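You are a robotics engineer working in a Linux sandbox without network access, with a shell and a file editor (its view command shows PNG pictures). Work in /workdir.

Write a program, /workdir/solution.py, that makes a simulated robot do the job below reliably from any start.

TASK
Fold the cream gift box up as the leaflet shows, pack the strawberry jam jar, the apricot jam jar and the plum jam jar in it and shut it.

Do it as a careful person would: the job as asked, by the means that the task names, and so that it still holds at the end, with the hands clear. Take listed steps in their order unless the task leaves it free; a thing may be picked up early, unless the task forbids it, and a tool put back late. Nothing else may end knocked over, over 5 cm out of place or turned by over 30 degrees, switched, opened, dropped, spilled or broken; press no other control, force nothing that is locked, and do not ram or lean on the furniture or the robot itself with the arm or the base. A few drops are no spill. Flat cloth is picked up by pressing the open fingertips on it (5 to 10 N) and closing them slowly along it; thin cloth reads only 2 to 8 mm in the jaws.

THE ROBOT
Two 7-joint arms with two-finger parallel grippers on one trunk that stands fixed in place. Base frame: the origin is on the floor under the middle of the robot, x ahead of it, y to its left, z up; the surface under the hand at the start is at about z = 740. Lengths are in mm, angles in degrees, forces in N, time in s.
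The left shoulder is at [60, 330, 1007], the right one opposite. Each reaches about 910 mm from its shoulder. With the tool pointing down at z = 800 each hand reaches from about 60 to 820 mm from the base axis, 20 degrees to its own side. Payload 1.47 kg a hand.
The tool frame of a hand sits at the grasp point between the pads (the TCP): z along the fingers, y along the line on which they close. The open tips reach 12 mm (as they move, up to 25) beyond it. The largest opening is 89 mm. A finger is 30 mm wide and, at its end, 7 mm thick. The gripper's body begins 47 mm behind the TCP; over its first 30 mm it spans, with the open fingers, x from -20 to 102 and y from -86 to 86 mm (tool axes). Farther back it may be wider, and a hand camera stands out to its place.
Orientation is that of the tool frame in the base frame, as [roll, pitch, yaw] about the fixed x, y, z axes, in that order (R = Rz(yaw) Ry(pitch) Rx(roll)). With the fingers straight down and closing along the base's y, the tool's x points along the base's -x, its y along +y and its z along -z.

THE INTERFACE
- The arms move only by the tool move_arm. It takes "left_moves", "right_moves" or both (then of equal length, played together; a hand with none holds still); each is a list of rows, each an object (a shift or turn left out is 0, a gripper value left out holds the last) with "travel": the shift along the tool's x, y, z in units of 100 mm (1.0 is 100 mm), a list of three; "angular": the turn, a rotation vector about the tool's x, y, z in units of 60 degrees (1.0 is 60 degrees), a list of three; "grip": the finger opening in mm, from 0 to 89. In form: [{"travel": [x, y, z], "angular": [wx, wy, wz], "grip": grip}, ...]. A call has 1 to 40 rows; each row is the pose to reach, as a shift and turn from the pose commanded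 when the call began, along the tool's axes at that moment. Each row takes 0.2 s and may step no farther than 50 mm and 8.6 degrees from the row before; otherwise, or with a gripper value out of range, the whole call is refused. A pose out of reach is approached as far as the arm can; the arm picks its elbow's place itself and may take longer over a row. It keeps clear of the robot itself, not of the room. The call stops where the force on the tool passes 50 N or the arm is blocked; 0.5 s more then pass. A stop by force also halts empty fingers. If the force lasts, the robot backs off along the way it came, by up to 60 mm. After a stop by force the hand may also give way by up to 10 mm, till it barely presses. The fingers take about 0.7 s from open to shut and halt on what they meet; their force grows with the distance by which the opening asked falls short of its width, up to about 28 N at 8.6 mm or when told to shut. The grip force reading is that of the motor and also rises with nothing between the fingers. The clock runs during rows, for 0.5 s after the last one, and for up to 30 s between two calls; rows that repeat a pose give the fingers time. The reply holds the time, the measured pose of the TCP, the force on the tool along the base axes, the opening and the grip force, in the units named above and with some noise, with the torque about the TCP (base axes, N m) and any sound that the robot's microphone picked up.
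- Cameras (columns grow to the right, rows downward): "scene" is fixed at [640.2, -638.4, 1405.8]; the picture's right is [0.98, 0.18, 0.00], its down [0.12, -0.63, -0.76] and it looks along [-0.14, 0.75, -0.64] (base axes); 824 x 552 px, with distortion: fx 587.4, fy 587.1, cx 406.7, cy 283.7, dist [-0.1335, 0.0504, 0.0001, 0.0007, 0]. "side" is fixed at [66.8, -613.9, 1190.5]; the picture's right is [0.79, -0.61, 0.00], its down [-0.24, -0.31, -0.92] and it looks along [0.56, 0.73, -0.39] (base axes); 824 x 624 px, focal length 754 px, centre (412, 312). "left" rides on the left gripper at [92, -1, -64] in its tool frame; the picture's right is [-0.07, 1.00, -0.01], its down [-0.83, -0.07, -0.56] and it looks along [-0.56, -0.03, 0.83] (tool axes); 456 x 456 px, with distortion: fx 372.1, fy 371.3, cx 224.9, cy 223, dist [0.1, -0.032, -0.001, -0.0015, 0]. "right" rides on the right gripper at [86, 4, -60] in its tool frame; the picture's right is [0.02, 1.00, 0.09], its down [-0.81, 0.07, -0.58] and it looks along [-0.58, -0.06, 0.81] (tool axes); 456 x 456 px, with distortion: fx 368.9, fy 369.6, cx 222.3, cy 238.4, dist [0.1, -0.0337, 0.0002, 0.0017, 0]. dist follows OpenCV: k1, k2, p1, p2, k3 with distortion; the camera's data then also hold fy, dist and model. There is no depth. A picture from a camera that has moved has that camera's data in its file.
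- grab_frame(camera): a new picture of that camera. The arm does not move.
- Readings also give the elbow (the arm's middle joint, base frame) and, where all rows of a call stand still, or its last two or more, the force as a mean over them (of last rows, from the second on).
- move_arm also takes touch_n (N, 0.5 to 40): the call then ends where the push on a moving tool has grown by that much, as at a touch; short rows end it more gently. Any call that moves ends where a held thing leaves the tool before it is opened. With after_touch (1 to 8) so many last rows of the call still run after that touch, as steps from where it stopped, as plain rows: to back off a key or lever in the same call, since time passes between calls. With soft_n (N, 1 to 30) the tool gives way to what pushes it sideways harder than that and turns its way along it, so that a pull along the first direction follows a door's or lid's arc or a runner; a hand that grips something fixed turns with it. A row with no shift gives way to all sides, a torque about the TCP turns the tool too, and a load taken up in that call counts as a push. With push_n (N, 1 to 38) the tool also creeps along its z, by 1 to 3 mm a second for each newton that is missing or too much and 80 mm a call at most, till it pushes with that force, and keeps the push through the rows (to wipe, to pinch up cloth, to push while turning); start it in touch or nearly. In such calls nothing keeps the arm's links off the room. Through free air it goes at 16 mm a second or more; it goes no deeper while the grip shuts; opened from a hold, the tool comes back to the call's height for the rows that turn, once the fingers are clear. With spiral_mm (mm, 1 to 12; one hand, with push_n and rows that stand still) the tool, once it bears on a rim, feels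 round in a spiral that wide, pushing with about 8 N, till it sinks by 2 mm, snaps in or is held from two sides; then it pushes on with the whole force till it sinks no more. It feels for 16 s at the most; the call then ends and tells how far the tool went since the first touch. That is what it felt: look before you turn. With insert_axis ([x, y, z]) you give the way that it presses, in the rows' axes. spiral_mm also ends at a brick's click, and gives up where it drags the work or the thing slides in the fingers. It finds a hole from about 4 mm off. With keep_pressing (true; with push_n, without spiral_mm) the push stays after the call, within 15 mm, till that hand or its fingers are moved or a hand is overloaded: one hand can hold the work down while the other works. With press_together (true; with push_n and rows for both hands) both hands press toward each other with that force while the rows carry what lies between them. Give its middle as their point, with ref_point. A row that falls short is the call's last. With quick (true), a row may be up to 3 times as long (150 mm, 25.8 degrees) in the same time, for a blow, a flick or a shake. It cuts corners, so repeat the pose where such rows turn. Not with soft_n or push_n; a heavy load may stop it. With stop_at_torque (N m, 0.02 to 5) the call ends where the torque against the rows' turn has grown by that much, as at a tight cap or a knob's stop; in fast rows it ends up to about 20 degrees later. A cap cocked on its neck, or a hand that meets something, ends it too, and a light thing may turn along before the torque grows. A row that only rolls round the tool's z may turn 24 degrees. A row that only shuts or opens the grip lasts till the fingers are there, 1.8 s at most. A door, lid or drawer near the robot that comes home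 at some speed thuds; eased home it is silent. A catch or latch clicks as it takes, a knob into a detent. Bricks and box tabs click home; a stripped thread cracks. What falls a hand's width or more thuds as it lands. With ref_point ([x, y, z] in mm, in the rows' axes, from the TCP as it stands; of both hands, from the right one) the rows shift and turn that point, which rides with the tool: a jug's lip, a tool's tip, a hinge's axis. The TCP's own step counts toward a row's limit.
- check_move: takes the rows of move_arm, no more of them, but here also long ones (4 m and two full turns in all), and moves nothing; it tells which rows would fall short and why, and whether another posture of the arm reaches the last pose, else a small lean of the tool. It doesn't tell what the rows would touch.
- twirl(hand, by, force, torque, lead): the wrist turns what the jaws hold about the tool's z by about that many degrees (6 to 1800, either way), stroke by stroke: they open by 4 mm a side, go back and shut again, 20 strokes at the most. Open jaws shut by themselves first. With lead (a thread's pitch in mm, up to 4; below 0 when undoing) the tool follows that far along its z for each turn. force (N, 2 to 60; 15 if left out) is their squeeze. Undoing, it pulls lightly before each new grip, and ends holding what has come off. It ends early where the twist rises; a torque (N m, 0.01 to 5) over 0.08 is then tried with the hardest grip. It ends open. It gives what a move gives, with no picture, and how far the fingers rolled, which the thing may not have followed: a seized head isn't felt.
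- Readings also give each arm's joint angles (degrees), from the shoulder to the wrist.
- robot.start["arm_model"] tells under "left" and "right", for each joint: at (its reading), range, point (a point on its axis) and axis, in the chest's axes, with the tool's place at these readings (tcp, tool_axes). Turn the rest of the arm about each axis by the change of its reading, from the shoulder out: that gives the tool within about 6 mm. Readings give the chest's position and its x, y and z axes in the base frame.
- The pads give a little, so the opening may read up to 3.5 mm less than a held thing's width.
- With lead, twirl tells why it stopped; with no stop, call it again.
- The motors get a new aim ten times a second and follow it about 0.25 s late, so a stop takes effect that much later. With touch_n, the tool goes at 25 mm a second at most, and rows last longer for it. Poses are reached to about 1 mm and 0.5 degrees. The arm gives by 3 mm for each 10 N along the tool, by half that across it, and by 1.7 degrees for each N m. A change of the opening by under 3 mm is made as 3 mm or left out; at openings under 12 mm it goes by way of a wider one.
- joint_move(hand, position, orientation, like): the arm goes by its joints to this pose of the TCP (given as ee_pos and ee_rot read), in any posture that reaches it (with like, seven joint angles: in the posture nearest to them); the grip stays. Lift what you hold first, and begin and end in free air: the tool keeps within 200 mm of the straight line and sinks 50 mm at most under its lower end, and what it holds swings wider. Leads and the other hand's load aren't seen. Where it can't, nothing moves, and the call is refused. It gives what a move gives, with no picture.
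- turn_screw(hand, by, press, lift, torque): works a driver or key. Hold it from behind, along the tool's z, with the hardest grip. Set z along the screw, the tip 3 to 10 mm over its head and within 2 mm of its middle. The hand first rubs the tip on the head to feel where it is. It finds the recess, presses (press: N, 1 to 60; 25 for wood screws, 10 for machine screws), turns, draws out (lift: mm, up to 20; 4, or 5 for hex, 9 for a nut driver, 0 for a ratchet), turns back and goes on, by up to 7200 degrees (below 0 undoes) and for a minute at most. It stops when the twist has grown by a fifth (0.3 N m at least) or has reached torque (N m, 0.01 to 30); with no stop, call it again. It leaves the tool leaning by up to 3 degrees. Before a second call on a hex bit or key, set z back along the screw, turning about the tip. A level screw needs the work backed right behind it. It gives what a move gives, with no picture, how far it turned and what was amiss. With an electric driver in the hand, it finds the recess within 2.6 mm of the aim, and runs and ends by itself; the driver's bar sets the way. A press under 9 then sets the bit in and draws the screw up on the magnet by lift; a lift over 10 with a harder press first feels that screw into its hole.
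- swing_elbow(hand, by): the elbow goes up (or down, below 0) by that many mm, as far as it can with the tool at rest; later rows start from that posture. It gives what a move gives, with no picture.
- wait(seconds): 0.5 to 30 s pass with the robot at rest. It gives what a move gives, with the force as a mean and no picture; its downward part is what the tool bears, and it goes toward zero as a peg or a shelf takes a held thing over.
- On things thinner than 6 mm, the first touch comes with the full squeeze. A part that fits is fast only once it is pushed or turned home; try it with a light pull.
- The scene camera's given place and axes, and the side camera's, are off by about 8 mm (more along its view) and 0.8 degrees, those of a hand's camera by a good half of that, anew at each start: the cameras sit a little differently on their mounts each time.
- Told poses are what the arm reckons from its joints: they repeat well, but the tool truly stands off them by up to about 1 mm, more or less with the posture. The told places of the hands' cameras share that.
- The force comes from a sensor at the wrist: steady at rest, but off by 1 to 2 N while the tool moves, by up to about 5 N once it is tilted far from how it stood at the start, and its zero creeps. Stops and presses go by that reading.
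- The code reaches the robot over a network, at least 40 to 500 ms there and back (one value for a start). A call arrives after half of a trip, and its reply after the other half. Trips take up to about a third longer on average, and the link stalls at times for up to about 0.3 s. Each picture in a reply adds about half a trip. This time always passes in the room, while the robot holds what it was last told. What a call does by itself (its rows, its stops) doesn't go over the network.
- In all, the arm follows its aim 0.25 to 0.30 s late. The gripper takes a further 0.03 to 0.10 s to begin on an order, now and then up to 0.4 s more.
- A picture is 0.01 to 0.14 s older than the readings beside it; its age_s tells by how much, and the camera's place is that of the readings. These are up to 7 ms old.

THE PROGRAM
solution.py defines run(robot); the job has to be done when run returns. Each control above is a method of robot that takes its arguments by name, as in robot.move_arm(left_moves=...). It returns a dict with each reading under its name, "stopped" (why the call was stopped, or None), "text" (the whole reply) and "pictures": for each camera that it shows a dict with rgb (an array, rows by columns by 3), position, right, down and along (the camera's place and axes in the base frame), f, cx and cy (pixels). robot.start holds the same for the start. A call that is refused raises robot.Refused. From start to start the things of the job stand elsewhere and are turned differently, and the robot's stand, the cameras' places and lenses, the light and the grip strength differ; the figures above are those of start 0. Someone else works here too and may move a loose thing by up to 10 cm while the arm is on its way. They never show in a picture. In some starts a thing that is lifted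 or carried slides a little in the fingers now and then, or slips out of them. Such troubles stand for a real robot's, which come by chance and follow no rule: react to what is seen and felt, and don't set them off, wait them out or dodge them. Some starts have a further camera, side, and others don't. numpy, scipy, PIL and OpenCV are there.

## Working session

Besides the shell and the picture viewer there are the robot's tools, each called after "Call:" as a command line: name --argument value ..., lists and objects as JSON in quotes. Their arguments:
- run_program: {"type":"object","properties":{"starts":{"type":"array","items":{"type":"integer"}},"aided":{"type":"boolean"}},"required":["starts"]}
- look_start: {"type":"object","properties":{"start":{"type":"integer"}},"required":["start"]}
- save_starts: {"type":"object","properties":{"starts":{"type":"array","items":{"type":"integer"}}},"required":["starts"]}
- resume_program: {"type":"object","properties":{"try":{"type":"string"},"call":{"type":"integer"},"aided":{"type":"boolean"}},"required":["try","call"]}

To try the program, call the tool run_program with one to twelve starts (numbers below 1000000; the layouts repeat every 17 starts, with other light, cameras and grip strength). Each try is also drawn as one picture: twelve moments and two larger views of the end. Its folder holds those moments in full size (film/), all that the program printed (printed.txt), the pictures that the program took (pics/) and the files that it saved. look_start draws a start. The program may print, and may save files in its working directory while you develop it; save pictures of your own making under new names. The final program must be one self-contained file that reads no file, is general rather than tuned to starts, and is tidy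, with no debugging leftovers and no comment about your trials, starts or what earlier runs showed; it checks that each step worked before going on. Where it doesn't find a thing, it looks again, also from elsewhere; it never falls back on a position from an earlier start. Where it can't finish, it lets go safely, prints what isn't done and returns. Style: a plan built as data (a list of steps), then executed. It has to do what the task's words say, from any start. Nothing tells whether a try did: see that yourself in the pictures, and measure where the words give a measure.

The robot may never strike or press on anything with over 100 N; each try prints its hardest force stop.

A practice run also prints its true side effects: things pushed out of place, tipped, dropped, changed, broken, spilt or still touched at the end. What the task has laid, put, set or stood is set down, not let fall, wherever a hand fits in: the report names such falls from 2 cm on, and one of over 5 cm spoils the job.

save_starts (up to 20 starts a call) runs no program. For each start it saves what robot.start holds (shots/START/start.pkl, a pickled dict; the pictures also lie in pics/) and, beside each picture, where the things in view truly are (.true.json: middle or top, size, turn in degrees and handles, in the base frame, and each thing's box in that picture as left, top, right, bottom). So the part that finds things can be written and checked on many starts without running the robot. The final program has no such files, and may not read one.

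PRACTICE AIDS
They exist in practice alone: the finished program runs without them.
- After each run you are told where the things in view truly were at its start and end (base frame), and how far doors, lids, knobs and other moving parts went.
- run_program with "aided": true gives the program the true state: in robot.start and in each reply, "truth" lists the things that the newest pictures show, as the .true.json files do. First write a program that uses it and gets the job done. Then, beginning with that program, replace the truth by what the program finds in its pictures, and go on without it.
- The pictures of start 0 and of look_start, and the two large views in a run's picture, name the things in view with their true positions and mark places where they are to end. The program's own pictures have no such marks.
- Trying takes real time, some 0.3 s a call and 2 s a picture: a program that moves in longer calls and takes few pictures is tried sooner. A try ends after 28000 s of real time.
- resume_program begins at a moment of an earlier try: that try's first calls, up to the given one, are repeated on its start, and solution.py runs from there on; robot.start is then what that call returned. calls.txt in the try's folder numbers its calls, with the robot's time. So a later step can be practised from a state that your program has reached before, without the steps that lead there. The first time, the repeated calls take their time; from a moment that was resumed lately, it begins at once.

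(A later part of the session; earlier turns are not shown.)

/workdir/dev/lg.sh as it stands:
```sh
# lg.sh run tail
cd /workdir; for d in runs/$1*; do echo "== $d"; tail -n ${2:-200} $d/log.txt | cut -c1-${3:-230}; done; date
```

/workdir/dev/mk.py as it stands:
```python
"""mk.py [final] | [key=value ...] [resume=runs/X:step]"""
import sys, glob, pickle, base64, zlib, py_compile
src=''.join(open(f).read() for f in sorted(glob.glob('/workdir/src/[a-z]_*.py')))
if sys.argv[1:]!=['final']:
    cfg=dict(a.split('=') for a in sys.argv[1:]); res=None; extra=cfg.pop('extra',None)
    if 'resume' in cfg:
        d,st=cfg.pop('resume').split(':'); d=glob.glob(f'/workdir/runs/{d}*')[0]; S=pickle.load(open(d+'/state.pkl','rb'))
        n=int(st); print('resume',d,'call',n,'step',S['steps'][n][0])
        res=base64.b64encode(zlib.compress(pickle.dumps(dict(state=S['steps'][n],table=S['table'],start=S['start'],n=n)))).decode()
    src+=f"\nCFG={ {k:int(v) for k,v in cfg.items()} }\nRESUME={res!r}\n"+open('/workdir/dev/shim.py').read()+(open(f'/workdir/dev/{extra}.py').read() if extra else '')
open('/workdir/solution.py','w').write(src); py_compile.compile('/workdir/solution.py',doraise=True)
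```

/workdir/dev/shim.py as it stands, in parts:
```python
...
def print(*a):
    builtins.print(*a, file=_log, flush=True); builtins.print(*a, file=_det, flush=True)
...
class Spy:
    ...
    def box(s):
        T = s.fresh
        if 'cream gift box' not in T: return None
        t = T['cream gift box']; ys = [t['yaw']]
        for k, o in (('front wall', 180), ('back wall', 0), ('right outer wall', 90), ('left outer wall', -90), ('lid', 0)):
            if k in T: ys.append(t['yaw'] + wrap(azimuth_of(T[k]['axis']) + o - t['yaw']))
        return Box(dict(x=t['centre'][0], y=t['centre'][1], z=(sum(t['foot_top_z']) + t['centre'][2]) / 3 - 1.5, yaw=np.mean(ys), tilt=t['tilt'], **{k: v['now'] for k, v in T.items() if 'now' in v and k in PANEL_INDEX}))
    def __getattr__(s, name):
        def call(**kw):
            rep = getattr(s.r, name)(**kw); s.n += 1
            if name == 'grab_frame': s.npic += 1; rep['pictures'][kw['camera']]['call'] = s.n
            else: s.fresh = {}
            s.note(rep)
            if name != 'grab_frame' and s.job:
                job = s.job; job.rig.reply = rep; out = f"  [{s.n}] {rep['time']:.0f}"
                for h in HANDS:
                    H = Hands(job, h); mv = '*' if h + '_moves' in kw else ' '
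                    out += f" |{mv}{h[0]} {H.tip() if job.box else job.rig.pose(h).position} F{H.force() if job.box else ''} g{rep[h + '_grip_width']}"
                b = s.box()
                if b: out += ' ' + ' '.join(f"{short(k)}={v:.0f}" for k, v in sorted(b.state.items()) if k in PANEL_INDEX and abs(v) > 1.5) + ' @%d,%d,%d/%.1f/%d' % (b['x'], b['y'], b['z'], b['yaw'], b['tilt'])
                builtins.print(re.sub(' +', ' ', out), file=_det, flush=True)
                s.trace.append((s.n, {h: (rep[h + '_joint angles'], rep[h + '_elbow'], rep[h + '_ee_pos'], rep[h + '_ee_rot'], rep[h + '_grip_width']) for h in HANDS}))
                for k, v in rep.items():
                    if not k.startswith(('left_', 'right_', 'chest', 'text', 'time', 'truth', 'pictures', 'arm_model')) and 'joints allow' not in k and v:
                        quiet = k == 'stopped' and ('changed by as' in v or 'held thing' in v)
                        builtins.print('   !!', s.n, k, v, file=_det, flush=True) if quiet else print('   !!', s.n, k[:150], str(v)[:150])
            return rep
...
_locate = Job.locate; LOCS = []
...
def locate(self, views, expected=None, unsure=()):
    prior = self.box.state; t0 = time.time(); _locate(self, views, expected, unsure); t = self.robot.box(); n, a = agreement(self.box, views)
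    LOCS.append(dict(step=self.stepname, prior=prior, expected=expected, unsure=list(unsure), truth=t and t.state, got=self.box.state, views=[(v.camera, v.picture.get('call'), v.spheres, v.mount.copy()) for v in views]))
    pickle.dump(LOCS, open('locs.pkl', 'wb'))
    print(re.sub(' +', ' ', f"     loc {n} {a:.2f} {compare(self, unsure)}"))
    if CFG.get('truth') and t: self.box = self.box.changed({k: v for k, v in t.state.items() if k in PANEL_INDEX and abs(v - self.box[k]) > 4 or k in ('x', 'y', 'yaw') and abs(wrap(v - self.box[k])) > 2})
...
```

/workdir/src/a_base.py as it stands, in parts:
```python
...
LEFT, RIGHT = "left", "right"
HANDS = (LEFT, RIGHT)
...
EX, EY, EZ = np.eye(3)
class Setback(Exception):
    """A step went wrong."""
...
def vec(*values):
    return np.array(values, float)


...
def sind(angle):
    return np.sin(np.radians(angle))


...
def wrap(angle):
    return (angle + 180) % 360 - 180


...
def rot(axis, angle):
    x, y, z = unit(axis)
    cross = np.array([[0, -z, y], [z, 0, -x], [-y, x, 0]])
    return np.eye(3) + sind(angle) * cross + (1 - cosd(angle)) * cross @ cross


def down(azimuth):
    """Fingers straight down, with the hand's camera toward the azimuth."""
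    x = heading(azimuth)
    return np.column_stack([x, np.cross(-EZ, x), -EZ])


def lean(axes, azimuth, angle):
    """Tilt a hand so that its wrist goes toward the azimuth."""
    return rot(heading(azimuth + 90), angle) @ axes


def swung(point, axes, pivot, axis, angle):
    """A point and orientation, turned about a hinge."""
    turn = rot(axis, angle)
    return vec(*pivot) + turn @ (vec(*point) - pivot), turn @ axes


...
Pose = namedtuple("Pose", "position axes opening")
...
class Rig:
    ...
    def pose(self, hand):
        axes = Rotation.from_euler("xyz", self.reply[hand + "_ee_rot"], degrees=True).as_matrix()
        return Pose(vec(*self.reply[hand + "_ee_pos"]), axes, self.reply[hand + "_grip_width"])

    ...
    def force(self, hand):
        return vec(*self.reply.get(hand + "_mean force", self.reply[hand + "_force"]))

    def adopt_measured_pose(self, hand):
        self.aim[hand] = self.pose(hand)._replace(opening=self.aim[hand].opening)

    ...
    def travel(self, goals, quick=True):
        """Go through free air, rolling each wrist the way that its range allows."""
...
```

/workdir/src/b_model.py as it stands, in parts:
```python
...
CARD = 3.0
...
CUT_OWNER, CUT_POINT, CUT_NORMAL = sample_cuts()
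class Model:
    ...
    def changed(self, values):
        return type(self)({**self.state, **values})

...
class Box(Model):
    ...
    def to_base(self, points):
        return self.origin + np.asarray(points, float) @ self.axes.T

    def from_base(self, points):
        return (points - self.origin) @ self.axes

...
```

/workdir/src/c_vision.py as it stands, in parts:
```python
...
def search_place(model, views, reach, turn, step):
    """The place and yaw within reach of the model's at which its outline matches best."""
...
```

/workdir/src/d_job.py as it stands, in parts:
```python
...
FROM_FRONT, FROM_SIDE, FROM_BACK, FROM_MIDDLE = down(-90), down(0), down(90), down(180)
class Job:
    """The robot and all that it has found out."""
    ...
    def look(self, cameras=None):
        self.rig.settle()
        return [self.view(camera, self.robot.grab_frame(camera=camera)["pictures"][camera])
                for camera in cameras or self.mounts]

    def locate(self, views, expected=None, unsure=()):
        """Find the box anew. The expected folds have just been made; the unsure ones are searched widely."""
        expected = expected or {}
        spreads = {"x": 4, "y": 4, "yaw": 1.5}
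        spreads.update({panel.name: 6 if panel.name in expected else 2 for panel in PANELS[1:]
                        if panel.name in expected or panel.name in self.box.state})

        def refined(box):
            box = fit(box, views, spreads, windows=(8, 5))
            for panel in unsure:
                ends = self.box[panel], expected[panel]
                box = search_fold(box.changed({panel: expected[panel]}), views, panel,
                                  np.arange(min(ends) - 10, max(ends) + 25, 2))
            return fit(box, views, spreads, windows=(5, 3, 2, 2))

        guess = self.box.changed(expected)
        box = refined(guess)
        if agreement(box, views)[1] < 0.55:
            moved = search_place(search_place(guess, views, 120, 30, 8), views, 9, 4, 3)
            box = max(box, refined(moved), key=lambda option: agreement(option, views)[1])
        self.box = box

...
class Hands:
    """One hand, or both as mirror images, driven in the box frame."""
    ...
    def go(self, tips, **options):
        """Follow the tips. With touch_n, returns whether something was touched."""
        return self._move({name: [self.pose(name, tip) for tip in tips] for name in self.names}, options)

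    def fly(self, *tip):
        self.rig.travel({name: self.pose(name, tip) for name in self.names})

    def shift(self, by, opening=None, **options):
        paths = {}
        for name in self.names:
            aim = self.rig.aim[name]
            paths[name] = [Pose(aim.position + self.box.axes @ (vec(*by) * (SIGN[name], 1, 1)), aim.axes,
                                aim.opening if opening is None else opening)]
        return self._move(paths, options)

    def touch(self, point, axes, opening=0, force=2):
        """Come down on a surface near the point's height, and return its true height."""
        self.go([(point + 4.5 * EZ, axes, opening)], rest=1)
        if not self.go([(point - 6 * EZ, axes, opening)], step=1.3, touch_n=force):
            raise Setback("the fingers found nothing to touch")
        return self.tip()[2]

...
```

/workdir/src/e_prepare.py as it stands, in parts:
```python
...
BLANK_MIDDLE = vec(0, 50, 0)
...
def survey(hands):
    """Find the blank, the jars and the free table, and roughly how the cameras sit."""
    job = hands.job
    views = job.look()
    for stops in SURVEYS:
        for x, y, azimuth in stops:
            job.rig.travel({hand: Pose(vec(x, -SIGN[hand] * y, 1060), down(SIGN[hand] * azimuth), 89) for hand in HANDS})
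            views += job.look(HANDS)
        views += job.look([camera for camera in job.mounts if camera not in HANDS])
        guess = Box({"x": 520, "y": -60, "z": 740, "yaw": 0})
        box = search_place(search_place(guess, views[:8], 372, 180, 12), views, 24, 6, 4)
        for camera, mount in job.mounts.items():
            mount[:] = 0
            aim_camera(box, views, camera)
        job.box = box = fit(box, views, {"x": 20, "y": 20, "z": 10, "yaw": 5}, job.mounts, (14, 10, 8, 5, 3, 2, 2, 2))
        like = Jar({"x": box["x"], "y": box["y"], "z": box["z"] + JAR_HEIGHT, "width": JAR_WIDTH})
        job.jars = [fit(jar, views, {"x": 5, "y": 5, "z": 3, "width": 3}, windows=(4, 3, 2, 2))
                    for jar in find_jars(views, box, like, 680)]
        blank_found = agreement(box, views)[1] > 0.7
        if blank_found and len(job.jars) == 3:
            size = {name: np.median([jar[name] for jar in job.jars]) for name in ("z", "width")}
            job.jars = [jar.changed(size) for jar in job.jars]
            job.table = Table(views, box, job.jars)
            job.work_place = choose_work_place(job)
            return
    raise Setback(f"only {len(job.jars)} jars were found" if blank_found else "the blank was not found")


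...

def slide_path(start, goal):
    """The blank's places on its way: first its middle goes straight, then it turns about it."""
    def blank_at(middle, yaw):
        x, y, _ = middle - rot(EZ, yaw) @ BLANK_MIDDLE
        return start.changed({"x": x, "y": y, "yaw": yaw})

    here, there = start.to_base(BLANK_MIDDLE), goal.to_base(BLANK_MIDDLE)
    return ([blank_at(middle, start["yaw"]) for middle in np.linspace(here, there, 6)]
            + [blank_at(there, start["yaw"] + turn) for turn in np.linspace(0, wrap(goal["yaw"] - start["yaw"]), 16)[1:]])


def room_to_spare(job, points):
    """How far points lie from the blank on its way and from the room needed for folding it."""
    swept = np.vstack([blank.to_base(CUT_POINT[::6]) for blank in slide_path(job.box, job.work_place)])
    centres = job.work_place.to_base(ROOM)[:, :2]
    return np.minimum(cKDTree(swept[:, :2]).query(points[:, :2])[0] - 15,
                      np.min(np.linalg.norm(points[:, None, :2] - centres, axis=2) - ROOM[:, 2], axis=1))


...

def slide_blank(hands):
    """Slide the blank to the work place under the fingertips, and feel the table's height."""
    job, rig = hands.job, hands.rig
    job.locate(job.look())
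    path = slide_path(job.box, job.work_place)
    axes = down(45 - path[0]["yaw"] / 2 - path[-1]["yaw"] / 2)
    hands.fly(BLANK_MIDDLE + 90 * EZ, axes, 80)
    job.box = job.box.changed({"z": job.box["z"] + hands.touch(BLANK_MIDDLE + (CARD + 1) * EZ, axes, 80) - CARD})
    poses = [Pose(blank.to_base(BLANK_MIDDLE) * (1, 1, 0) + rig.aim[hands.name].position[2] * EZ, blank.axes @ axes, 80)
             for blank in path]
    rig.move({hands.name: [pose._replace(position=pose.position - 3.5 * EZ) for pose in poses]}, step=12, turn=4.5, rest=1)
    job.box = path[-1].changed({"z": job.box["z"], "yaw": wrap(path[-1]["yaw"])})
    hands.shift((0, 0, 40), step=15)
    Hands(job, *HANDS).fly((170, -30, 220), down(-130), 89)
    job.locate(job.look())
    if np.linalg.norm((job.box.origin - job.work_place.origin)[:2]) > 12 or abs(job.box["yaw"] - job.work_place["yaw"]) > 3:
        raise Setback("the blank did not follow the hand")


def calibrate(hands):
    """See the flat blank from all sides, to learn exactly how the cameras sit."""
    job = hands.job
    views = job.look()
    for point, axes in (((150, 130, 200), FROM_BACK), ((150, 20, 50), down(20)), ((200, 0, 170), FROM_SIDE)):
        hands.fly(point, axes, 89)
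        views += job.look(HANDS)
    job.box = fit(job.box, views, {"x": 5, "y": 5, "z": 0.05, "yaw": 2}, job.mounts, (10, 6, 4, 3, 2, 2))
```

Call:
run_program --starts '[0,6]' --aided true

```text
start 0: the program ran to its end; ended at 132 s after 89 calls; force stops 0; side effects: none; picture: runs/047_start0/film.png
truly, at the start (base frame, mm): cream gift box middle [449.0, -71.0, 742.0], turned -92.0 degrees; strawberry jam jar middle [682.0, 112.0, 760.0], turned -90.0 degrees; cream gift box inside top [453.0, -71.0, 743.0], turned -92.0 degrees; apricot jam jar middle [536.0, 233.0, 760.0], turned -123.0 degrees; plum jam jar middle [613.0, 230.0, 760.0], turned 74.0 degrees; cream gift box right outer wall middle [444.0, -194.0, 742.0], turned to -0.0 degrees (shut 90.0, open 0.0); cream gift box right wall top middle [443.0, -226.0, 742.0], turned to 0.0 degrees (shut 90.0, open 0.0); cream gift box right front ear middle [360.0, -183.0, 742.0], turned to -0.0 degrees (shut 90.0, open 0.0); cream gift box right back ear middle [528.0, -189.0, 742.0], turned to 0.0 degrees (shut 90.0, open 0.0); cream gift box front wall middle [364.0, -68.0, 742.0], turned to 0.0 degrees (shut 90.0, open 0.0); cream gift box back wall middle [534.0, -75.0, 742.0], turned to -0.0 degrees (shut 90.0, open 0.0); cream gift box right inner wall middle [441.0, -258.0, 742.0], turned to 0.0 degrees (shut 90.0, open 0.0); cream gift box right lid wing middle [615.0, -181.0, 742.0], turned to 0.0 degrees (shut 90.0, open 0.0); cream gift box lid middle [618.0, -78.0, 742.0], turned to -0.0 degrees (shut 90.0, open 0.0); cream gift box left outer wall middle [454.0, 51.0, 742.0], turned to -0.0 degrees (shut 90.0, open 0.0); cream gift box left front ear middle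 [369.0, 47.0, 742.0], turned to -0.0 degrees (shut 90.0, open 0.0)
truly, at the end (base frame, mm): cream gift box middle [455.0, -36.0, 742.0], turned -92.0 degrees; strawberry jam jar middle [711.0, 140.0, 760.0], turned -87.0 degrees; cream gift box inside top [459.0, -36.0, 743.0], turned -92.0 degrees; apricot jam jar middle [533.0, 316.0, 760.0], turned -113.0 degrees; plum jam jar middle [657.0, 259.0, 760.0], turned 78.0 degrees; cream gift box right wall top middle [450.0, -191.0, 742.0], turned to 0.0 degrees (shut 90.0, open 0.0); cream gift box right inner wall middle [449.0, -223.0, 742.0], turned to 0.0 degrees (shut 90.0, open 0.0); cream gift box right outer wall middle [451.0, -159.0, 742.0], turned to 0.0 degrees (shut 90.0, open 0.0); cream gift box left inner wall middle [461.0, 150.0, 742.0], turned to 0.0 degrees (shut 90.0, open 0.0); cream gift box left wall top middle [460.0, 119.0, 742.0], turned to 0.0 degrees (shut 90.0, open 0.0); cream gift box right front ear middle [367.0, -148.0, 742.0], turned to 0.0 degrees (shut 90.0, open 0.0); cream gift box left outer wall middle [459.0, 86.0, 742.0], turned to 0.0 degrees (shut 90.0, open 0.0); cream gift box left front ear middle [374.0, 81.0, 742.0], turned to 0.0 degrees (shut 90.0, open 0.0); cream gift box right back ear middle [536.0, -153.0, 742.0], turned to 0.0 degrees (shut 90.0, open 0.0); cream gift box left back ear middle [543.0, 76.0, 742.0], turned to 0.1 degrees (shut 90.0, open 0.0); cream gift box front wall middle [370.0, -33.0, 742.0], turned to 0.0 degrees (shut 90.0, open 0.0)
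truly, parts that move: cream gift box right outer wall turns from 90 (shut) to 0 (open) degrees: -0 at the start, -0 to -0 on the way, 0 at the end; cream gift box right wall top turns from 90 (shut) to 0 (open) degrees: 0 at the start, 0 to 0 on the way, 0 at the end; cream gift box right front ear turns from 90 (shut) to 0 (open) degrees: -0 at the start, -0 to -0 on the way, 0 at the end; cream gift box right back ear turns from 90 (shut) to 0 (open) degrees: 0 at the start, 0 to 0 on the way, 0 at the end; cream gift box front wall turns from 90 (shut) to 0 (open) degrees: 0 at the start, 0 to 0 on the way, 0 at the end; cream gift box back wall turns from 90 (shut) to 0 (open) degrees: -0 at the start, -0 to -0 on the way, -0 at the end; cream gift box right inner wall turns from 90 (shut) to 0 (open) degrees: 0 at the start, 0 to 0 on the way, 0 at the end; cream gift box right lid wing turns from 90 (shut) to 0 (open) degrees: 0 at the start, 0 to 0 on the way, 0 at the end

start 6: the program ran to its end; ended at 91 s after 57 calls; force stops 0; side effects: none; picture: runs/047_start6/film.png
truly, at the start (base frame, mm): cream gift box middle [468.0, -100.0, 737.0], turned -95.0 degrees; strawberry jam jar middle [633.0, 334.0, 754.0], turned -119.0 degrees; cream gift box inside top [472.0, -100.0, 738.0], turned -95.0 degrees; apricot jam jar middle [428.0, 387.0, 754.0], turned -32.0 degrees; plum jam jar middle [647.0, 236.0, 754.0], turned -134.0 degrees; cream gift box front wall middle [383.0, -92.0, 737.0], turned to 0.0 degrees (shut 90.0, open 0.0); cream gift box left outer wall middle [479.0, 22.0, 737.0], turned to -0.0 degrees (shut 90.0, open 0.0); cream gift box back wall middle [553.0, -107.0, 737.0], turned to -0.0 degrees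 (shut 90.0, open 0.0); cream gift box left front ear middle [394.0, 22.0, 737.0], turned to -0.0 degrees (shut 90.0, open 0.0); cream gift box left wall top middle [482.0, 55.0, 737.0], turned to 0.0 degrees (shut 90.0, open 0.0); cream gift box left back ear middle [562.0, 7.0, 737.0], turned to 0.0 degrees (shut 90.0, open 0.0); cream gift box right outer wall middle [457.0, -222.0, 737.0], turned to -0.0 degrees (shut 90.0, open 0.0); cream gift box right front ear middle [374.0, -206.0, 737.0], turned to -0.0 degrees (shut 90.0, open 0.0); cream gift box left inner wall middle [485.0, 86.0, 737.0], turned to 0.0 degrees (shut 90.0, open 0.0); cream gift box right back ear middle [541.0, -222.0, 737.0], turned to 0.0 degrees (shut 90.0, open 0.0); cream gift box right wall top middle [454.0, -254.0, 737.0], turned to 0.0 degrees (shut 90.0, open 0.0)
truly, at the end (base frame, mm): cream gift box middle [458.0, -32.0, 737.0], turned -95.0 degrees; strawberry jam jar middle [633.0, 334.0, 754.0], turned -119.0 degrees; cream gift box inside top [462.0, -32.0, 738.0], turned -95.0 degrees; apricot jam jar middle [428.0, 387.0, 754.0], turned -32.0 degrees; plum jam jar middle [668.0, 207.0, 754.0], turned -137.0 degrees; cream gift box right outer wall middle [449.0, -154.0, 737.0], turned to 0.0 degrees (shut 90.0, open 0.0); cream gift box right front ear middle [365.0, -139.0, 737.0], turned to 0.0 degrees (shut 90.0, open 0.0); cream gift box right wall top middle [446.0, -186.0, 737.0], turned to 0.0 degrees (shut 90.0, open 0.0); cream gift box left inner wall middle [474.0, 154.0, 737.0], turned to 0.0 degrees (shut 90.0, open 0.0); cream gift box right inner wall middle [443.0, -218.0, 737.0], turned to 0.0 degrees (shut 90.0, open 0.0); cream gift box left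 wall top middle [471.0, 123.0, 737.0], turned to 0.0 degrees (shut 90.0, open 0.0); cream gift box left front ear middle [384.0, 89.0, 737.0], turned to 0.0 degrees (shut 90.0, open 0.0); cream gift box left outer wall middle [468.0, 90.0, 737.0], turned to 0.0 degrees (shut 90.0, open 0.0); cream gift box right back ear middle [533.0, -153.0, 737.0], turned to 0.0 degrees (shut 90.0, open 0.0); cream gift box front wall middle [374.0, -25.0, 737.0], turned to 0.0 degrees (shut 90.0, open 0.0); cream gift box left back ear middle [552.0, 76.0, 737.0], turned to 0.0 degrees (shut 90.0, open 0.0)
truly, parts that move: cream gift box front wall turns from 90 (shut) to 0 (open) degrees: 0 at the start, 0 to 0 on the way, 0 at the end; cream gift box left outer wall turns from 90 (shut) to 0 (open) degrees: -0 at the start, -0 to -0 on the way, 0 at the end; cream gift box back wall turns from 90 (shut) to 0 (open) degrees: -0 at the start, -0 to -0 on the way, -0 at the end; cream gift box left front ear turns from 90 (shut) to 0 (open) degrees: -0 at the start, -0 to -0 on the way, 0 at the end; cream gift box left wall top turns from 90 (shut) to 0 (open) degrees: 0 at the start, 0 to 0 on the way, 0 at the end; cream gift box left back ear turns from 90 (shut) to 0 (open) degrees: 0 at the start, 0 to 0 on the way, 0 at the end; cream gift box right outer wall turns from 90 (shut) to 0 (open) degrees: -0 at the start, -0 to -0 on the way, 0 at the end; cream gift box right front ear turns from 90 (shut) to 0 (open) degrees: -0 at the start, -0 to -0 on the way, 0 at the end
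```

```bash
cd /workdir && sh dev/lg.sh 047
```

```text
== runs/047_start0
0 [0] t=0 find the blank and the jars
     err[ 0.4 -0.5 -2.6 -0.1]  work [452.5 -22.5 737.6 -90. ] jars [614. 230.] [683. 112.] [536. 233.]
1 [20] t=17 set aside the jars that are in the way
   !! 33 stopped in row 8 (left hand) the force on the tool changed by as much as was asked; the commanded pose now lies on the row's line, as far along as the tool got
   !! 49 stopped in row 8 (left hand) the force on the tool changed by as much as was asked; the commanded pose now lies on the row's line, as far along as the tool got
   !! 65 stopped in row 9 (left hand) the force on the tool changed by as much as was asked; the commanded pose now lies on the row's line, as far along as the tool got
2 [68] t=108 slide the blank to the work place
 loc 1291 0.98 err[ 0.3 -0.5 -2.6 -0.1] 
   !! 76 stopped in row 6 (right hand) the force on the tool changed by as much as was asked; the commanded pose now lies on the row's line, as far along as the tool got
 loc 1370 0.77 err[-0.7 -0.3 0.1 -0.2] 
   SETBACK the blank did not follow the hand
HALT
== runs/047_start6
0 [0] t=0 find the blank and the jars
     err[ 0.3  0.2  1.8 -0.2]  work [442.5   7.5 737.  -92. ] jars [429. 388.] [648. 235.] [634. 333.]
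1 [20] t=21 set aside the jars that are in the way
   !! 33 stopped in row 8 (left hand) the force on the tool changed by as much as was asked; the commanded pose now lies on the row's line, as far along as the tool got
2 [36] t=62 slide the blank to the work place
 loc 1240 1.00 err[ 0.3 0.2 1.8 -0.2] 
   !! 44 stopped in row 8 (right hand) the force on the tool changed by as much as was asked; the commanded pose now lies on the row's line, as far along as the tool got
 loc 1226 0.98 err[ 1.4 0.5 0.5 -0.1] 
   SETBACK the blank did not follow the hand
HALT
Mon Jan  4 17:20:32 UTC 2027
```

```bash
cd /workdir && sed -n '/^1 \[/,$p' runs/047_start6/detail.txt | cut -c1-200; grep -A8 "^2 \[" runs/047_start0/detail.txt | cut -c1-200 | tail -5
```

```text
1 [20] t=21 set aside the jars that are in the way
 [21] 39 |*l [350.4 147.9 174. ] F[-0.2 0.7 0.6] g60.8 | r [ 97.1 41. 310.7] F[ 0.2 -0.1 0. ] g88.8 @468,-100,735/-95.1/0
 [22] 40 | l [350.4 147.9 173.8] F[-0.1 0.6 0.5] g60.8 | r [ 97. 41. 310.7] F[ 0.1 -0.1 -0.1] g88.8 @468,-100,735/-95.1/0
 [24] 42 |*l [349.9 148.2 63.1] F[-0.1 0.5 0.7] g60.8 | r [ 97.1 41. 310.7] F[ 0.2 -0.1 -0.1] g88.8 @468,-100,735/-95.1/0
 [25] 44 | l [350.1 148.3 63.5] F[0. 0.6 0.6] g60.8 | r [ 97. 41. 310.7] F[ 0.2 -0.1 -0.1] g88.8 @468,-100,735/-95.1/0
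 [27] 46 |*l [351.2 149.3 51.6] F[0. 0.5 0.5] g60.8 | r [ 97. 41. 310.7] F[ 0.2 -0.2 0. ] g88.8 @468,-100,735/-95.1/0
 [28] 48 |*l [351.7 149.4 24.3] F[-0.1 0.7 0.8] g60.8 | r [ 97. 41. 310.7] F[ 0.1 -0.1 -0.1] g88.8 @468,-100,735/-95.1/0
 [29] 49 |*l [352.5 150. 21.2] F[-0.1 0.7 0.8] g41.2 | r [ 97. 41. 310.7] F[ 0.2 -0.1 -0. ] g88.8 @468,-100,735/-95.1/0
 [30] 51 |*l [352.2 150.1 81.6] F[ 0.1 0.7 -0.3] g41.2 | r [ 97. 41. 310.7] F[ 0.1 -0.1 -0.1] g88.8 @468,-100,735/-95.1/0
 [31] 53 |*l [326.4 172. 80.3] F[-0. 0.7 -0.4] g41.2 | r [ 97. 41. 310.7] F[ 0.1 -0.2 -0.1] g88.8 @468,-100,735/-95.1/0
 [32] 55 |*l [326.3 172.4 33.2] F[-0. 0.8 -0.3] g41.2 | r [ 97. 41. 310.7] F[ 0.1 -0.2 -0.1] g88.8 @468,-100,735/-95.1/0
 [33] 57 |*l [326.1 173.1 21.1] F[-0.2 0.7 0.5] g41.2 | r [ 97.1 41.1 310.7] F[ 0.2 -0.2 -0.1] g88.8 @468,-100,735/-95.1/0
   !! 33 stopped stopped in row 8 (left hand): the force on the tool changed by as much as was asked; the commanded pose now lies on the row's line, as far along as the tool got
   !! 33 stopped in row 8 (left hand) the force on the tool changed by as much as was asked; the commanded pose now lies on the row's line, as far along as the tool got
 [34] 59 |*l [325.9 172.9 21.9] F[-0.1 0.7 0.7] g48.0 | r [ 97. 41. 310.7] F[ 0.1 -0.2 -0.1] g88.8 @468,-100,735/-95.1/0
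 [35] 60 |*l [325.7 171.6 52.2] F[-0. 0.7 0.5] g48.0 | r [ 97. 41.1 310.7] F[ 0.1 -0.1 -0.1] g88.8 @468,-100,735/-95.1/0
 [36] 62 |*l [326. 171.6 198.5] F[0.1 0.6 0.6] g48.0 | r [ 96.9 41.1 310.7] F[ 0.1 -0.1 -0.1] g88.8 @468,-100,735/-95.1/0
2 [36] t=62 slide the blank to the work place
 [37] 63 | l [325.5 171.7 198.5] F[-0. 0.7 0.6] g48.0 | r [ 97. 41. 310.7] F[ 0.2 -0.1 -0.1] g88.8 @468,-100,735/-95.1/0
 loc 1240 1.00 err[ 0.3 0.2 1.8 -0.2] 
 [42] 68 | l [325.6 171.8 198.6] F[-0.1 0.7 0.5] g48.0 |*r [-0.6 50.1 89.8] F[0.1 0. 0.1] g78.8 @468,-100,735/-95.1/0
 [43] 70 | l [325.5 171.8 198.6] F[0.1 0.7 0.5] g48.0 |*r [-1. 50. 7.9] F[ 0. -0.3 -0.1] g78.8 @468,-100,735/-95.1/0
 [44] 72 | l [325.5 171.8 198.6] F[-0. 0.6 0.6] g48.0 |*r [-0.3 50.3 1.7] F[ 0.2 -0.1 0.3] g78.8 @468,-100,735/-95.1/0
   !! 44 stopped stopped in row 8 (right hand): the force on the tool changed by as much as was asked; the commanded pose now lies on the row's line, as far along as the tool got
   !! 44 stopped in row 8 (right hand) the force on the tool changed by as much as was asked; the commanded pose now lies on the row's line, as far along as the tool got
 [45] 79 | l [325.5 171.7 200. ] F[-0. 0.7 0.4] g48.0 |*r [-108.8 14.3 2.8] F[ 1.8 -0.2 6.5] g79.6 @459,-32,735/-94.6/0
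 [46] 80 | l [208.8 219.7 199.9] F[-0.2 0.6 0.5] g48.0 |*r [-0.7 49.3 38.8] F[0.1 0.1 0. ] g78.8 @458,-32,735/-94.6/0
 [47] 83 |*l [169.5 -31.1 220.1] F[-0.3 -0.3 0. ] g88.8 |*r [169.7 -30.7 219.6] F[ 0.1 0. -0.3] g88.8 @458,-32,735/-94.7/0
 [48] 84 | l [169.9 -30.7 220.2] F[-0.3 -0.1 0.2] g88.8 | r [169.6 -30.7 219.9] F[ 0.1 0. -0.1] g88.8 @458,-32,735/-94.7/0
 loc 1226 0.98 err[ 1.4 0.5 0.5 -0.1] 
   SETBACK the blank did not follow the hand
 [53] 89 | l [205.7 -59.2 220.2] F[-0.2 -0.1 0.3] g88.8 | r [133.4 -42.4 219.9] F[ 0.1 0. -0.1] g88.8 @458,-32,735/-94.7/0
HALT
 [75] 115 | l [224.2 257.4 198.9] F[ 0.1 1.3 -0.1] g51.2 |*r [-0.1 49.6 8.3] F[-0.1 -0.2 0.2] g81.1 @449,-71,740/-92.2/0
 [76] 117 | l [224.1 257.3 198.9] F[ 0.1 1.3 -0.1] g51.2 |*r [-0.6 49.9 5.7] F[ 0.5 -0.3 2.4] g80.3 @449,-71,740/-92.2/0
   !! 76 stopped stopped in row 6 (right hand): the force on the tool changed by as much as was asked; the commanded pose now lies on the row's line, as far along as the tool got
   !! 76 stopped in row 6 (right hand) the force on the tool changed by as much as was asked; the commanded pose now lies on the row's line, as far along as the tool got
 [77] 122 | l [224.1 257.3 196.3] F[ 0.1 1.5 -0.1] g51.2 |*r [-51.3 52.5 2.5] F[ 2.2 -0.8 6.4] g80.9 @455,-36,740/-91.8/0
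```

```bash
cd /workdir && sed -i "s/'truth', 'pictures', 'arm_model')) and/'truth', 'pictures', 'arm_model', 'stopped in row')) and/" dev/shim.py && cat > dev/x1.py <<'E'

def _run(robot):
    job=Job(robot); H=Hands(job,RIGHT); rig=job.rig
    def tb():
        job.look(['scene']); t=job.robot.box(); job.box=job.box.changed({k:t[k] for k in ('x','y','z','yaw')}); return job.box
    sg=1
    for name,ln,g,depth,step,P in (('vert15',0,80,7,12,(0,0)),('vert slow',0,80,3.5,3,(0,0)),('lean20',20,80,4,12,(0,0)),('lean20 hard',20,80,8,12,(0,0)),('closed',0,0,4,12,(0,0)),('g40',0,40,4,12,(0,0))):
        b=tb(); ax=lean(down(135),135,ln); p=vec(*P,3+16*sind(ln))
        H.fly(p+40*EZ,ax,g); z=H.touch(p,ax,g); p[2]=z-depth
        H.go([(p,ax,g)],step=2,rest=2); f0=H.force()
        H.go([(p+(-60*sg,0,0),ax,g)],step=step,rest=1); f1=H.force(); t=job.robot.box(); d=b.from_base(t.origin)
        H.go([(p+(-60*sg,0,0),rot(EZ,12*sg)@ax,g)],turn=step/3,rest=1); t2=job.robot.box()
        print(name,f0,f1,'follow',d[:2],'turn',round(t['yaw']-b['yaw'],1),round(t2['yaw']-t['yaw'],1),H.force()); H.shift((0,0,30)); sg=-sg
E
python3 dev/mk.py resume=047_start6:36 extra=x1
```

```text
resume /workdir/runs/047_start6 call 36 step 2
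```

Call:
resume_program --try "runs/047_start6" --call 36 --aided true

```text
start 6: the program ran to its end; ended at 155 s after 55 calls; force stops 0; side effects: none; picture: runs/048_start6/film.png
truly, at the start (base frame, mm): cream gift box middle [468.0, -100.0, 737.0], turned -95.0 degrees; strawberry jam jar middle [633.0, 334.0, 754.0], turned -119.0 degrees; cream gift box inside top [472.0, -100.0, 738.0], turned -95.0 degrees; apricot jam jar middle [428.0, 387.0, 754.0], turned -32.0 degrees; plum jam jar middle [647.0, 236.0, 754.0], turned -134.0 degrees; cream gift box front wall middle [383.0, -92.0, 737.0], turned to 0.0 degrees (shut 90.0, open 0.0); cream gift box left outer wall middle [479.0, 22.0, 737.0], turned to -0.0 degrees (shut 90.0, open 0.0); cream gift box back wall middle [553.0, -107.0, 737.0], turned to -0.0 degrees (shut 90.0, open 0.0); cream gift box left front ear middle [394.0, 22.0, 737.0], turned to -0.0 degrees (shut 90.0, open 0.0); cream gift box left wall top middle [482.0, 55.0, 737.0], turned to 0.0 degrees (shut 90.0, open 0.0); cream gift box left back ear middle [562.0, 7.0, 737.0], turned to 0.0 degrees (shut 90.0, open 0.0); cream gift box right outer wall middle [457.0, -222.0, 737.0], turned to -0.0 degrees (shut 90.0, open 0.0); cream gift box right front ear middle [374.0, -206.0, 737.0], turned to -0.0 degrees (shut 90.0, open 0.0); cream gift box left inner wall middle [485.0, 86.0, 737.0], turned to 0.0 degrees (shut 90.0, open 0.0); cream gift box right back ear middle [541.0, -222.0, 737.0], turned to 0.0 degrees (shut 90.0, open 0.0); cream gift box right wall top middle [454.0, -254.0, 737.0], turned to 0.0 degrees (shut 90.0, open 0.0)
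truly, at the end (base frame, mm): cream gift box middle [477.0, -78.0, 737.0], turned -95.0 degrees; strawberry jam jar middle [633.0, 334.0, 754.0], turned -119.0 degrees; cream gift box inside top [481.0, -78.0, 738.0], turned -95.0 degrees; apricot jam jar middle [428.0, 387.0, 754.0], turned -32.0 degrees; plum jam jar middle [668.0, 207.0, 754.0], turned -137.0 degrees; cream gift box back wall middle [562.0, -85.0, 737.0], turned to -0.0 degrees (shut 90.0, open 0.0); cream gift box front wall middle [392.0, -70.0, 737.0], turned to 0.1 degrees (shut 90.0, open 0.0); cream gift box right outer wall middle [466.0, -200.0, 737.0], turned to 0.0 degrees (shut 90.0, open 0.0); cream gift box right back ear middle [551.0, -199.0, 737.0], turned to 0.1 degrees (shut 90.0, open 0.0); cream gift box right front ear middle [383.0, -185.0, 737.0], turned to 0.0 degrees (shut 90.0, open 0.0); cream gift box right wall top middle [463.0, -232.0, 737.0], turned to -0.0 degrees (shut 90.0, open 0.0); cream gift box left outer wall middle [488.0, 44.0, 737.0], turned to 0.0 degrees (shut 90.0, open 0.0); cream gift box right inner wall middle [461.0, -264.0, 737.0], turned to 0.0 degrees (shut 90.0, open 0.0); cream gift box left back ear middle [571.0, 29.0, 737.0], turned to 0.0 degrees (shut 90.0, open 0.0); cream gift box left front ear middle [403.0, 44.0, 737.0], turned to 0.0 degrees (shut 90.0, open 0.0); cream gift box lid middle [646.0, -92.0, 737.0], turned to 0.0 degrees (shut 90.0, open 0.0)
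truly, parts that move: cream gift box front wall turns from 90 (shut) to 0 (open) degrees: 0 at the start, 0 to 0.1 on the way, 0.1 at the end; cream gift box left outer wall turns from 90 (shut) to 0 (open) degrees: -0 at the start, -0 to 0.1 on the way, 0 at the end; cream gift box back wall turns from 90 (shut) to 0 (open) degrees: -0 at the start, -0 to -0 on the way, -0 at the end; cream gift box left front ear turns from 90 (shut) to 0 (open) degrees: -0 at the start, -0 to -0 on the way, 0 at the end; cream gift box left wall top turns from 90 (shut) to 0 (open) degrees: 0 at the start, 0 to 0 on the way, -0 at the end; cream gift box left back ear turns from 90 (shut) to 0 (open) degrees: 0 at the start, 0 to 0 on the way, 0 at the end; cream gift box right outer wall turns from 90 (shut) to 0 (open) degrees: -0 at the start, -0 to -0 on the way, 0 at the end; cream gift box right front ear turns from 90 (shut) to 0 (open) degrees: -0 at the start, -0 to -0 on the way, 0 at the end
```

```bash
cd /workdir && sh dev/lg.sh 048
```

```text
== runs/048_start6
vert15 [ 2.2 -3.6 12. ] [ 5.1 -0.7 12.6] follow [-51.9   7.4] turn -1.2 0.0 [ 0.4  0.  10.4]
vert slow [ 1.4 -0.7  5.4] [-1.3 -0.2  5.2] follow [48.6 -2.7] turn 1.6 0.0 [ 0.8 -0.2  5.7]
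lean20 [ 1.6 -2.8  8. ] [ 3.  -0.6  6.8] follow [-45.7   6.3] turn -1.1 0.0 [1.8 0.2 6.6]
lean20 hard [ 3.4 -3.4 13.2] [-3.9  0.5 10.2] follow [44.3 -0.6] turn 1.8 -0.5 [-0.  -4.9 13. ]
closed [ 2.5 -2.8  8.6] [ 3.4 -0.5  8.1] follow [-47.2   1.3] turn -1.3 0.0 [ 0.4 -1.   7.5]
g40 [ 2.2 -2.3  7.9] [-1.7 -0.2  6.7] follow [31.5 -3.8] turn 0.7 0.0 [ 1.2 -1.1  8. ]
END
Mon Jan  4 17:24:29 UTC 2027
```

```bash
cd /workdir && cat > dev/x1.py <<'E'

def _run(robot):
    job=Job(robot); H=Hands(job,RIGHT); rig=job.rig
    def tb():
        job.look(['scene']); t=job.robot.box(); job.box=job.box.changed({k:t[k] for k in ('x','y','z','yaw')}); return job.box
    def rep(b): t=job.robot.box(); return f"{b.from_base(t.origin)[:2].round()}{t['yaw']-b['yaw']:.0f} F{H.force()} g{rig.pose(RIGHT).opening}"
    def start(P,ax,g,depth):
        b=tb(); p=vec(*P,3); H.fly(p+40*EZ,ax,g); p[2]=H.touch(p,ax,g)-depth; H.go([(p,ax,g)],step=2,rest=2); print('start',rep(b)); return b,p
    ax=down(180); b,p=start((0,0),ax,70,5)
    for d in (5,10,20,30,45,60,100,60,0): H.go([(p-(d,0,0),ax,70)],step=8,rest=1); print('  along pad',d,rep(b))
    for d in (10,20,40,0): H.go([(p+(0,d,0),ax,70)],step=8,rest=1); print('  across',d,rep(b))
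    H.go([(p-(80,0,0),ax,70)],step=8,rest=1,push_n=10); print('push_n',rep(b))
    H.shift((0,0,30)); rig.adopt_measured_pose(RIGHT)
    b,p=start((122,0),ax,85,5)
    for a in (5,10,20,30,0): H.go([(*swung(p,ax,(0,50,0),EZ,a),85)],turn=3,rest=1); print('  outer',a,rep(b))
    H.shift((0,0,30))
    b,p=start((185,0),ax,85,5)
    for a in (5,10,20,30,0): H.go([(*swung(p,ax,(0,50,0),EZ,a),85)],turn=3,rest=1); print('  inner',a,rep(b))
    H.shift((0,0,30))
E
python3 dev/mk.py resume=047_start6:36 extra=x1
```

```text
resume /workdir/runs/047_start6 call 36 step 2
```

Call:
resume_program --try "runs/047_start6" --call 36 --aided true

```text
start 6: the program ran to its end; ended at 146 s after 50 calls; force stops 0; side effects: none; picture: runs/049_start6/film.png
truly, at the start (base frame, mm): cream gift box middle [468.0, -100.0, 737.0], turned -95.0 degrees; strawberry jam jar middle [633.0, 334.0, 754.0], turned -119.0 degrees; cream gift box inside top [472.0, -100.0, 738.0], turned -95.0 degrees; apricot jam jar middle [428.0, 387.0, 754.0], turned -32.0 degrees; plum jam jar middle [647.0, 236.0, 754.0], turned -134.0 degrees; cream gift box front wall middle [383.0, -92.0, 737.0], turned to 0.0 degrees (shut 90.0, open 0.0); cream gift box left outer wall middle [479.0, 22.0, 737.0], turned to -0.0 degrees (shut 90.0, open 0.0); cream gift box back wall middle [553.0, -107.0, 737.0], turned to -0.0 degrees (shut 90.0, open 0.0); cream gift box left front ear middle [394.0, 22.0, 737.0], turned to -0.0 degrees (shut 90.0, open 0.0); cream gift box left wall top middle [482.0, 55.0, 737.0], turned to 0.0 degrees (shut 90.0, open 0.0); cream gift box left back ear middle [562.0, 7.0, 737.0], turned to 0.0 degrees (shut 90.0, open 0.0); cream gift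 box right outer wall middle [457.0, -222.0, 737.0], turned to -0.0 degrees (shut 90.0, open 0.0); cream gift box right front ear middle [374.0, -206.0, 737.0], turned to -0.0 degrees (shut 90.0, open 0.0); cream gift box left inner wall middle [485.0, 86.0, 737.0], turned to 0.0 degrees (shut 90.0, open 0.0); cream gift box right back ear middle [541.0, -222.0, 737.0], turned to 0.0 degrees (shut 90.0, open 0.0); cream gift box right wall top middle [454.0, -254.0, 737.0], turned to 0.0 degrees (shut 90.0, open 0.0)
truly, at the end (base frame, mm): cream gift box middle [480.0, -41.0, 737.0], turned -94.0 degrees; strawberry jam jar middle [633.0, 334.0, 754.0], turned -119.0 degrees; cream gift box inside top [484.0, -41.0, 738.0], turned -94.0 degrees; apricot jam jar middle [428.0, 387.0, 754.0], turned -32.0 degrees; plum jam jar middle [668.0, 207.0, 754.0], turned -137.0 degrees; cream gift box right inner wall middle [469.0, -227.0, 737.0], turned to 0.0 degrees (shut 90.0, open 0.0); cream gift box right wall top middle [471.0, -195.0, 737.0], turned to -0.0 degrees (shut 90.0, open 0.0); cream gift box right outer wall middle [473.0, -163.0, 737.0], turned to 0.0 degrees (shut 90.0, open 0.0); cream gift box right front ear middle [389.0, -150.0, 737.0], turned to 0.0 degrees (shut 90.0, open 0.0); cream gift box right back ear middle [557.0, -161.0, 737.0], turned to 0.0 degrees (shut 90.0, open 0.0); new cartridge middle [560.0, -350.0, 774.0], turned -49.0 degrees; cream gift box front wall middle [395.0, -36.0, 737.0], turned to 0.0 degrees (shut 90.0, open 0.0); cream gift box right lid wing middle [644.0, -154.0, 737.0], turned to 0.0 degrees (shut 90.0, open 0.0); cream gift box back wall middle [566.0, -46.0, 737.0], turned to -0.0 degrees (shut 90.0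, open 0.0); cartridge middle [651.0, -365.0, 774.0], turned -96.0 degrees; cream gift box lid middle [650.0, -51.0, 737.0], turned to 0.0 degrees (shut 90.0, open 0.0)
truly, parts that move: cream gift box front wall turns from 90 (shut) to 0 (open) degrees: 0 at the start, 0 to 0.1 on the way, 0 at the end; cream gift box left outer wall turns from 90 (shut) to 0 (open) degrees: -0 at the start, -0 to 0.1 on the way, 0 at the end; cream gift box back wall turns from 90 (shut) to 0 (open) degrees: -0 at the start, -0 to -0 on the way, -0 at the end; cream gift box left front ear turns from 90 (shut) to 0 (open) degrees: -0 at the start, -0 to -0 on the way, 0 at the end; cream gift box left wall top turns from 90 (shut) to 0 (open) degrees: 0 at the start, 0 to 0 on the way, -0 at the end; cream gift box left back ear turns from 90 (shut) to 0 (open) degrees: 0 at the start, 0 to 0.1 on the way, 0.1 at the end; cream gift box right outer wall turns from 90 (shut) to 0 (open) degrees: -0 at the start, -0 to -0 on the way, 0 at the end; cream gift box right front ear turns from 90 (shut) to 0 (open) degrees: -0 at the start, -0 to -0 on the way, 0 at the end
```

```bash
cd /workdir && sh dev/lg.sh 049
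```

```text
== runs/049_start6
start [0. 0.]-0 F[ 1.2 -2.6  9.3] g70.8
  along pad 5 [-2.  2.]-0 F[ 4.1 -1.8  9.5] g70.8
  along pad 10 [-6.  2.]-0 F[ 4.1 -0.8  9.1] g70.8
  along pad 20 [-16.   3.]-1 F[3.7 0.  8.5] g70.8
  along pad 30 [-23.   3.]-1 F[ 2.8  1.9 10. ] g71.2
  along pad 45 [-36.   2.]-1 F[4.2 0.7 9.6] g71.2
  along pad 60 [-49.   2.]-1 F[4.  0.6 9.4] g71.6
  along pad 100 [-81.   1.]-1 F[3.6 0.  8. ] g71.6
  along pad 60 [-54.   1.]-1 F[-2.2 -0.5  7.4] g71.2
  along pad 0 [-7.  3.]0 F[-3.  -0.3  7.1] g71.2
  across 10 [-7.  7.]0 F[-0.9 -4.  10.6] g71.6
  across 20 [-7. 10.]0 F[-0.  -5.3 12.5] g71.6
  across 40 [-6. 28.]0 F[-0.3 -4.2 10.9] g71.6
  across 0 [-6.  3.]-0 F[0.8 2.7 8.8] g70.8
push_n [-68.   1.]-1 F[ 3.7 -0.3  8.5] g71.6
start [0. 0.]0 F[ 1.1 -1.4  9. ] g86.4
  outer 5 [3. 0.]3 F[-1.9 -2.6  8.1] g86.0
  outer 10 [7. 2.]7 F[-1.3 -3.3  8.1] g86.0
  outer 20 [15.  5.]14 F[-0.9 -3.2  8.8] g86.0
  outer 30 [22. 10.]21 F[ 0.7 -2.2  8.5] g86.4
  outer 0 [5. 3.]0 F[-0.1  3.2  7.6] g86.4
start [0. 0.]-0 F[ 1.8 -2.3  9. ] g86.4
  inner 5 [3. 0.]4 F[-1.8 -3.5  9.5] g86.4
  inner 10 [7. 1.]8 F[-0.5 -3.6  8.5] g86.4
  inner 20 [16.  6.]16 F[-0.5 -2.6  9.1] g86.4
  inner 30 [21. 13.]23 F[-0.4 -4.2  9.3] g86.4
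  inner 0 [3. 5.]2 F[-0.3  1.8  7.6] g86.0
END
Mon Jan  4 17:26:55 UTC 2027
```

```bash
cd /workdir && python3 - <<'E'
s=open('src/e_prepare.py').read()
i=s.index('def slide_path'); j=s.index('def room_to_spare')
s=s[:i]+'''def way_to_go(start, goal):
    """The shift of the blank's middle and the turn about it that take it from start to goal."""
    return (goal.to_base(BLANK_MIDDLE) - start.to_base(BLANK_MIDDLE)) * (1, 1, 0), wrap(goal["yaw"] - start["yaw"])


def slid(blank, shift, turn):
    x, y, _ = blank.to_base(BLANK_MIDDLE) + shift - rot(EZ, blank["yaw"] + turn) @ BLANK_MIDDLE
    return blank.changed({"x": x, "y": y, "yaw": wrap(blank["yaw"] + turn)})


'''+s[j:]
s=s.replace('''    swept = np.vstack([blank.to_base(CUT_POINT[::6]) for blank in slide_path(job.box, job.work_place)])
''','''    shift, turn = way_to_go(job.box, job.work_place)
    swept = np.vstack([slid(job.box, shift * min(t, 1), turn * max(t - 1, 0)).to_base(CUT_POINT[::4])
                       for t in np.linspace(0, 2, 41)])
''')
i=s.index('def slide_blank'); j=s.index('def calibrate')
s=s[:i]+'''def slide_stroke(hands, shift, turn):
    """Slide the blank under the fingertips, which stand on its nearer side wall and feel the table's height."""
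    job, box = hands.job, hands.box
    shoulder = job.rig.arms[hands.name].shoulder
    midway = slid(box, shift / 2, turn / 2)
    side = 1 if midway.from_base(shoulder)[0] > 0 else -1
    point, axes = vec(122 * side, 0, CARD), FROM_MIDDLE if side > 0 else FROM_SIDE
    hands.fly(point + 100 * EZ, axes, 85)
    level = hands.touch(point + EZ, axes, 85)
    path = [swung(point + (level - CARD - 5) * EZ, axes, BLANK_MIDDLE, EZ, t * turn) for t in np.linspace(0, 1 / FOLLOWS, 9)]
    hands.go([(place + t * shift @ box.axes, turned, 85)
              for t, (place, turned) in zip(np.linspace(0, 1 / FOLLOWS, 9), path)], step=10, turn=4, rest=1)
    hands.shift((0, 0, 100), step=25)
    job.box = slid(box, shift, turn).changed({"z": box["z"] + level - CARD})
    hands.fly((0, 40, 240), axes, 85)
    job.locate(job.look(), search=30)


def slide_blank(hands):
    """Bring the blank to the work place: first its middle, then its turn."""
    job = hands.job
    job.rig.travel({LEFT: Pose(vec(520, 290, 1020), down(160), 89)})
    job.locate(job.look())
    for stroke in range(14):
        shift, turn = way_to_go(job.box, job.work_place)
        distance = np.linalg.norm(shift)
        if stroke and distance < 9 and abs(turn) < 3:
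            return
        most = 30 if distance < 45 else 6
        slide_stroke(hands, shift * min(1, 90 / max(distance, 1)), np.clip(turn, -most, most))
    raise Setback("the blank does not follow the hand")


'''+s[j:]
s=s.replace('''    views = job.look()
    for point, axes in (((150, 130, 200), FROM_BACK), ((150, 20, 50), down(20)), ((200, 0, 170), FROM_SIDE)):
        hands.fly(point, axes, 89)
        views += job.look(HANDS)
''','''    views = []
    for point, azimuth, cameras in (((190, -30, 220), -130, None), ((160, 110, 200), 90, HANDS),
                                    ((150, 20, 50), 20, HANDS), ((200, 0, 170), 0, None)):
        hands.fly(point, down(azimuth), 89)
        views += job.look(cameras)
''')
open('src/e_prepare.py','w').write(s)
s=open('src/d_job.py').read()
s=s.replace("expected=None, unsure=()):","expected=None, unsure=(), search=0):")
s=s.replace("        box = refined(guess)\n","        box = refined(search_place(guess, views, search, search / 3, 5) if search else guess)\n")
open('src/d_job.py','w').write(s)
s=open('dev/shim.py').read()
s=s.replace("expected=None, unsure=()):","expected=None, unsure=(), **kw):").replace("_locate(self, views, expected, unsure)","_locate(self, views, expected, unsure, **kw)")
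open('dev/shim.py','w').write(s)
E
python3 dev/mk.py truth=1 halt=1
```

```text
(no output)
```

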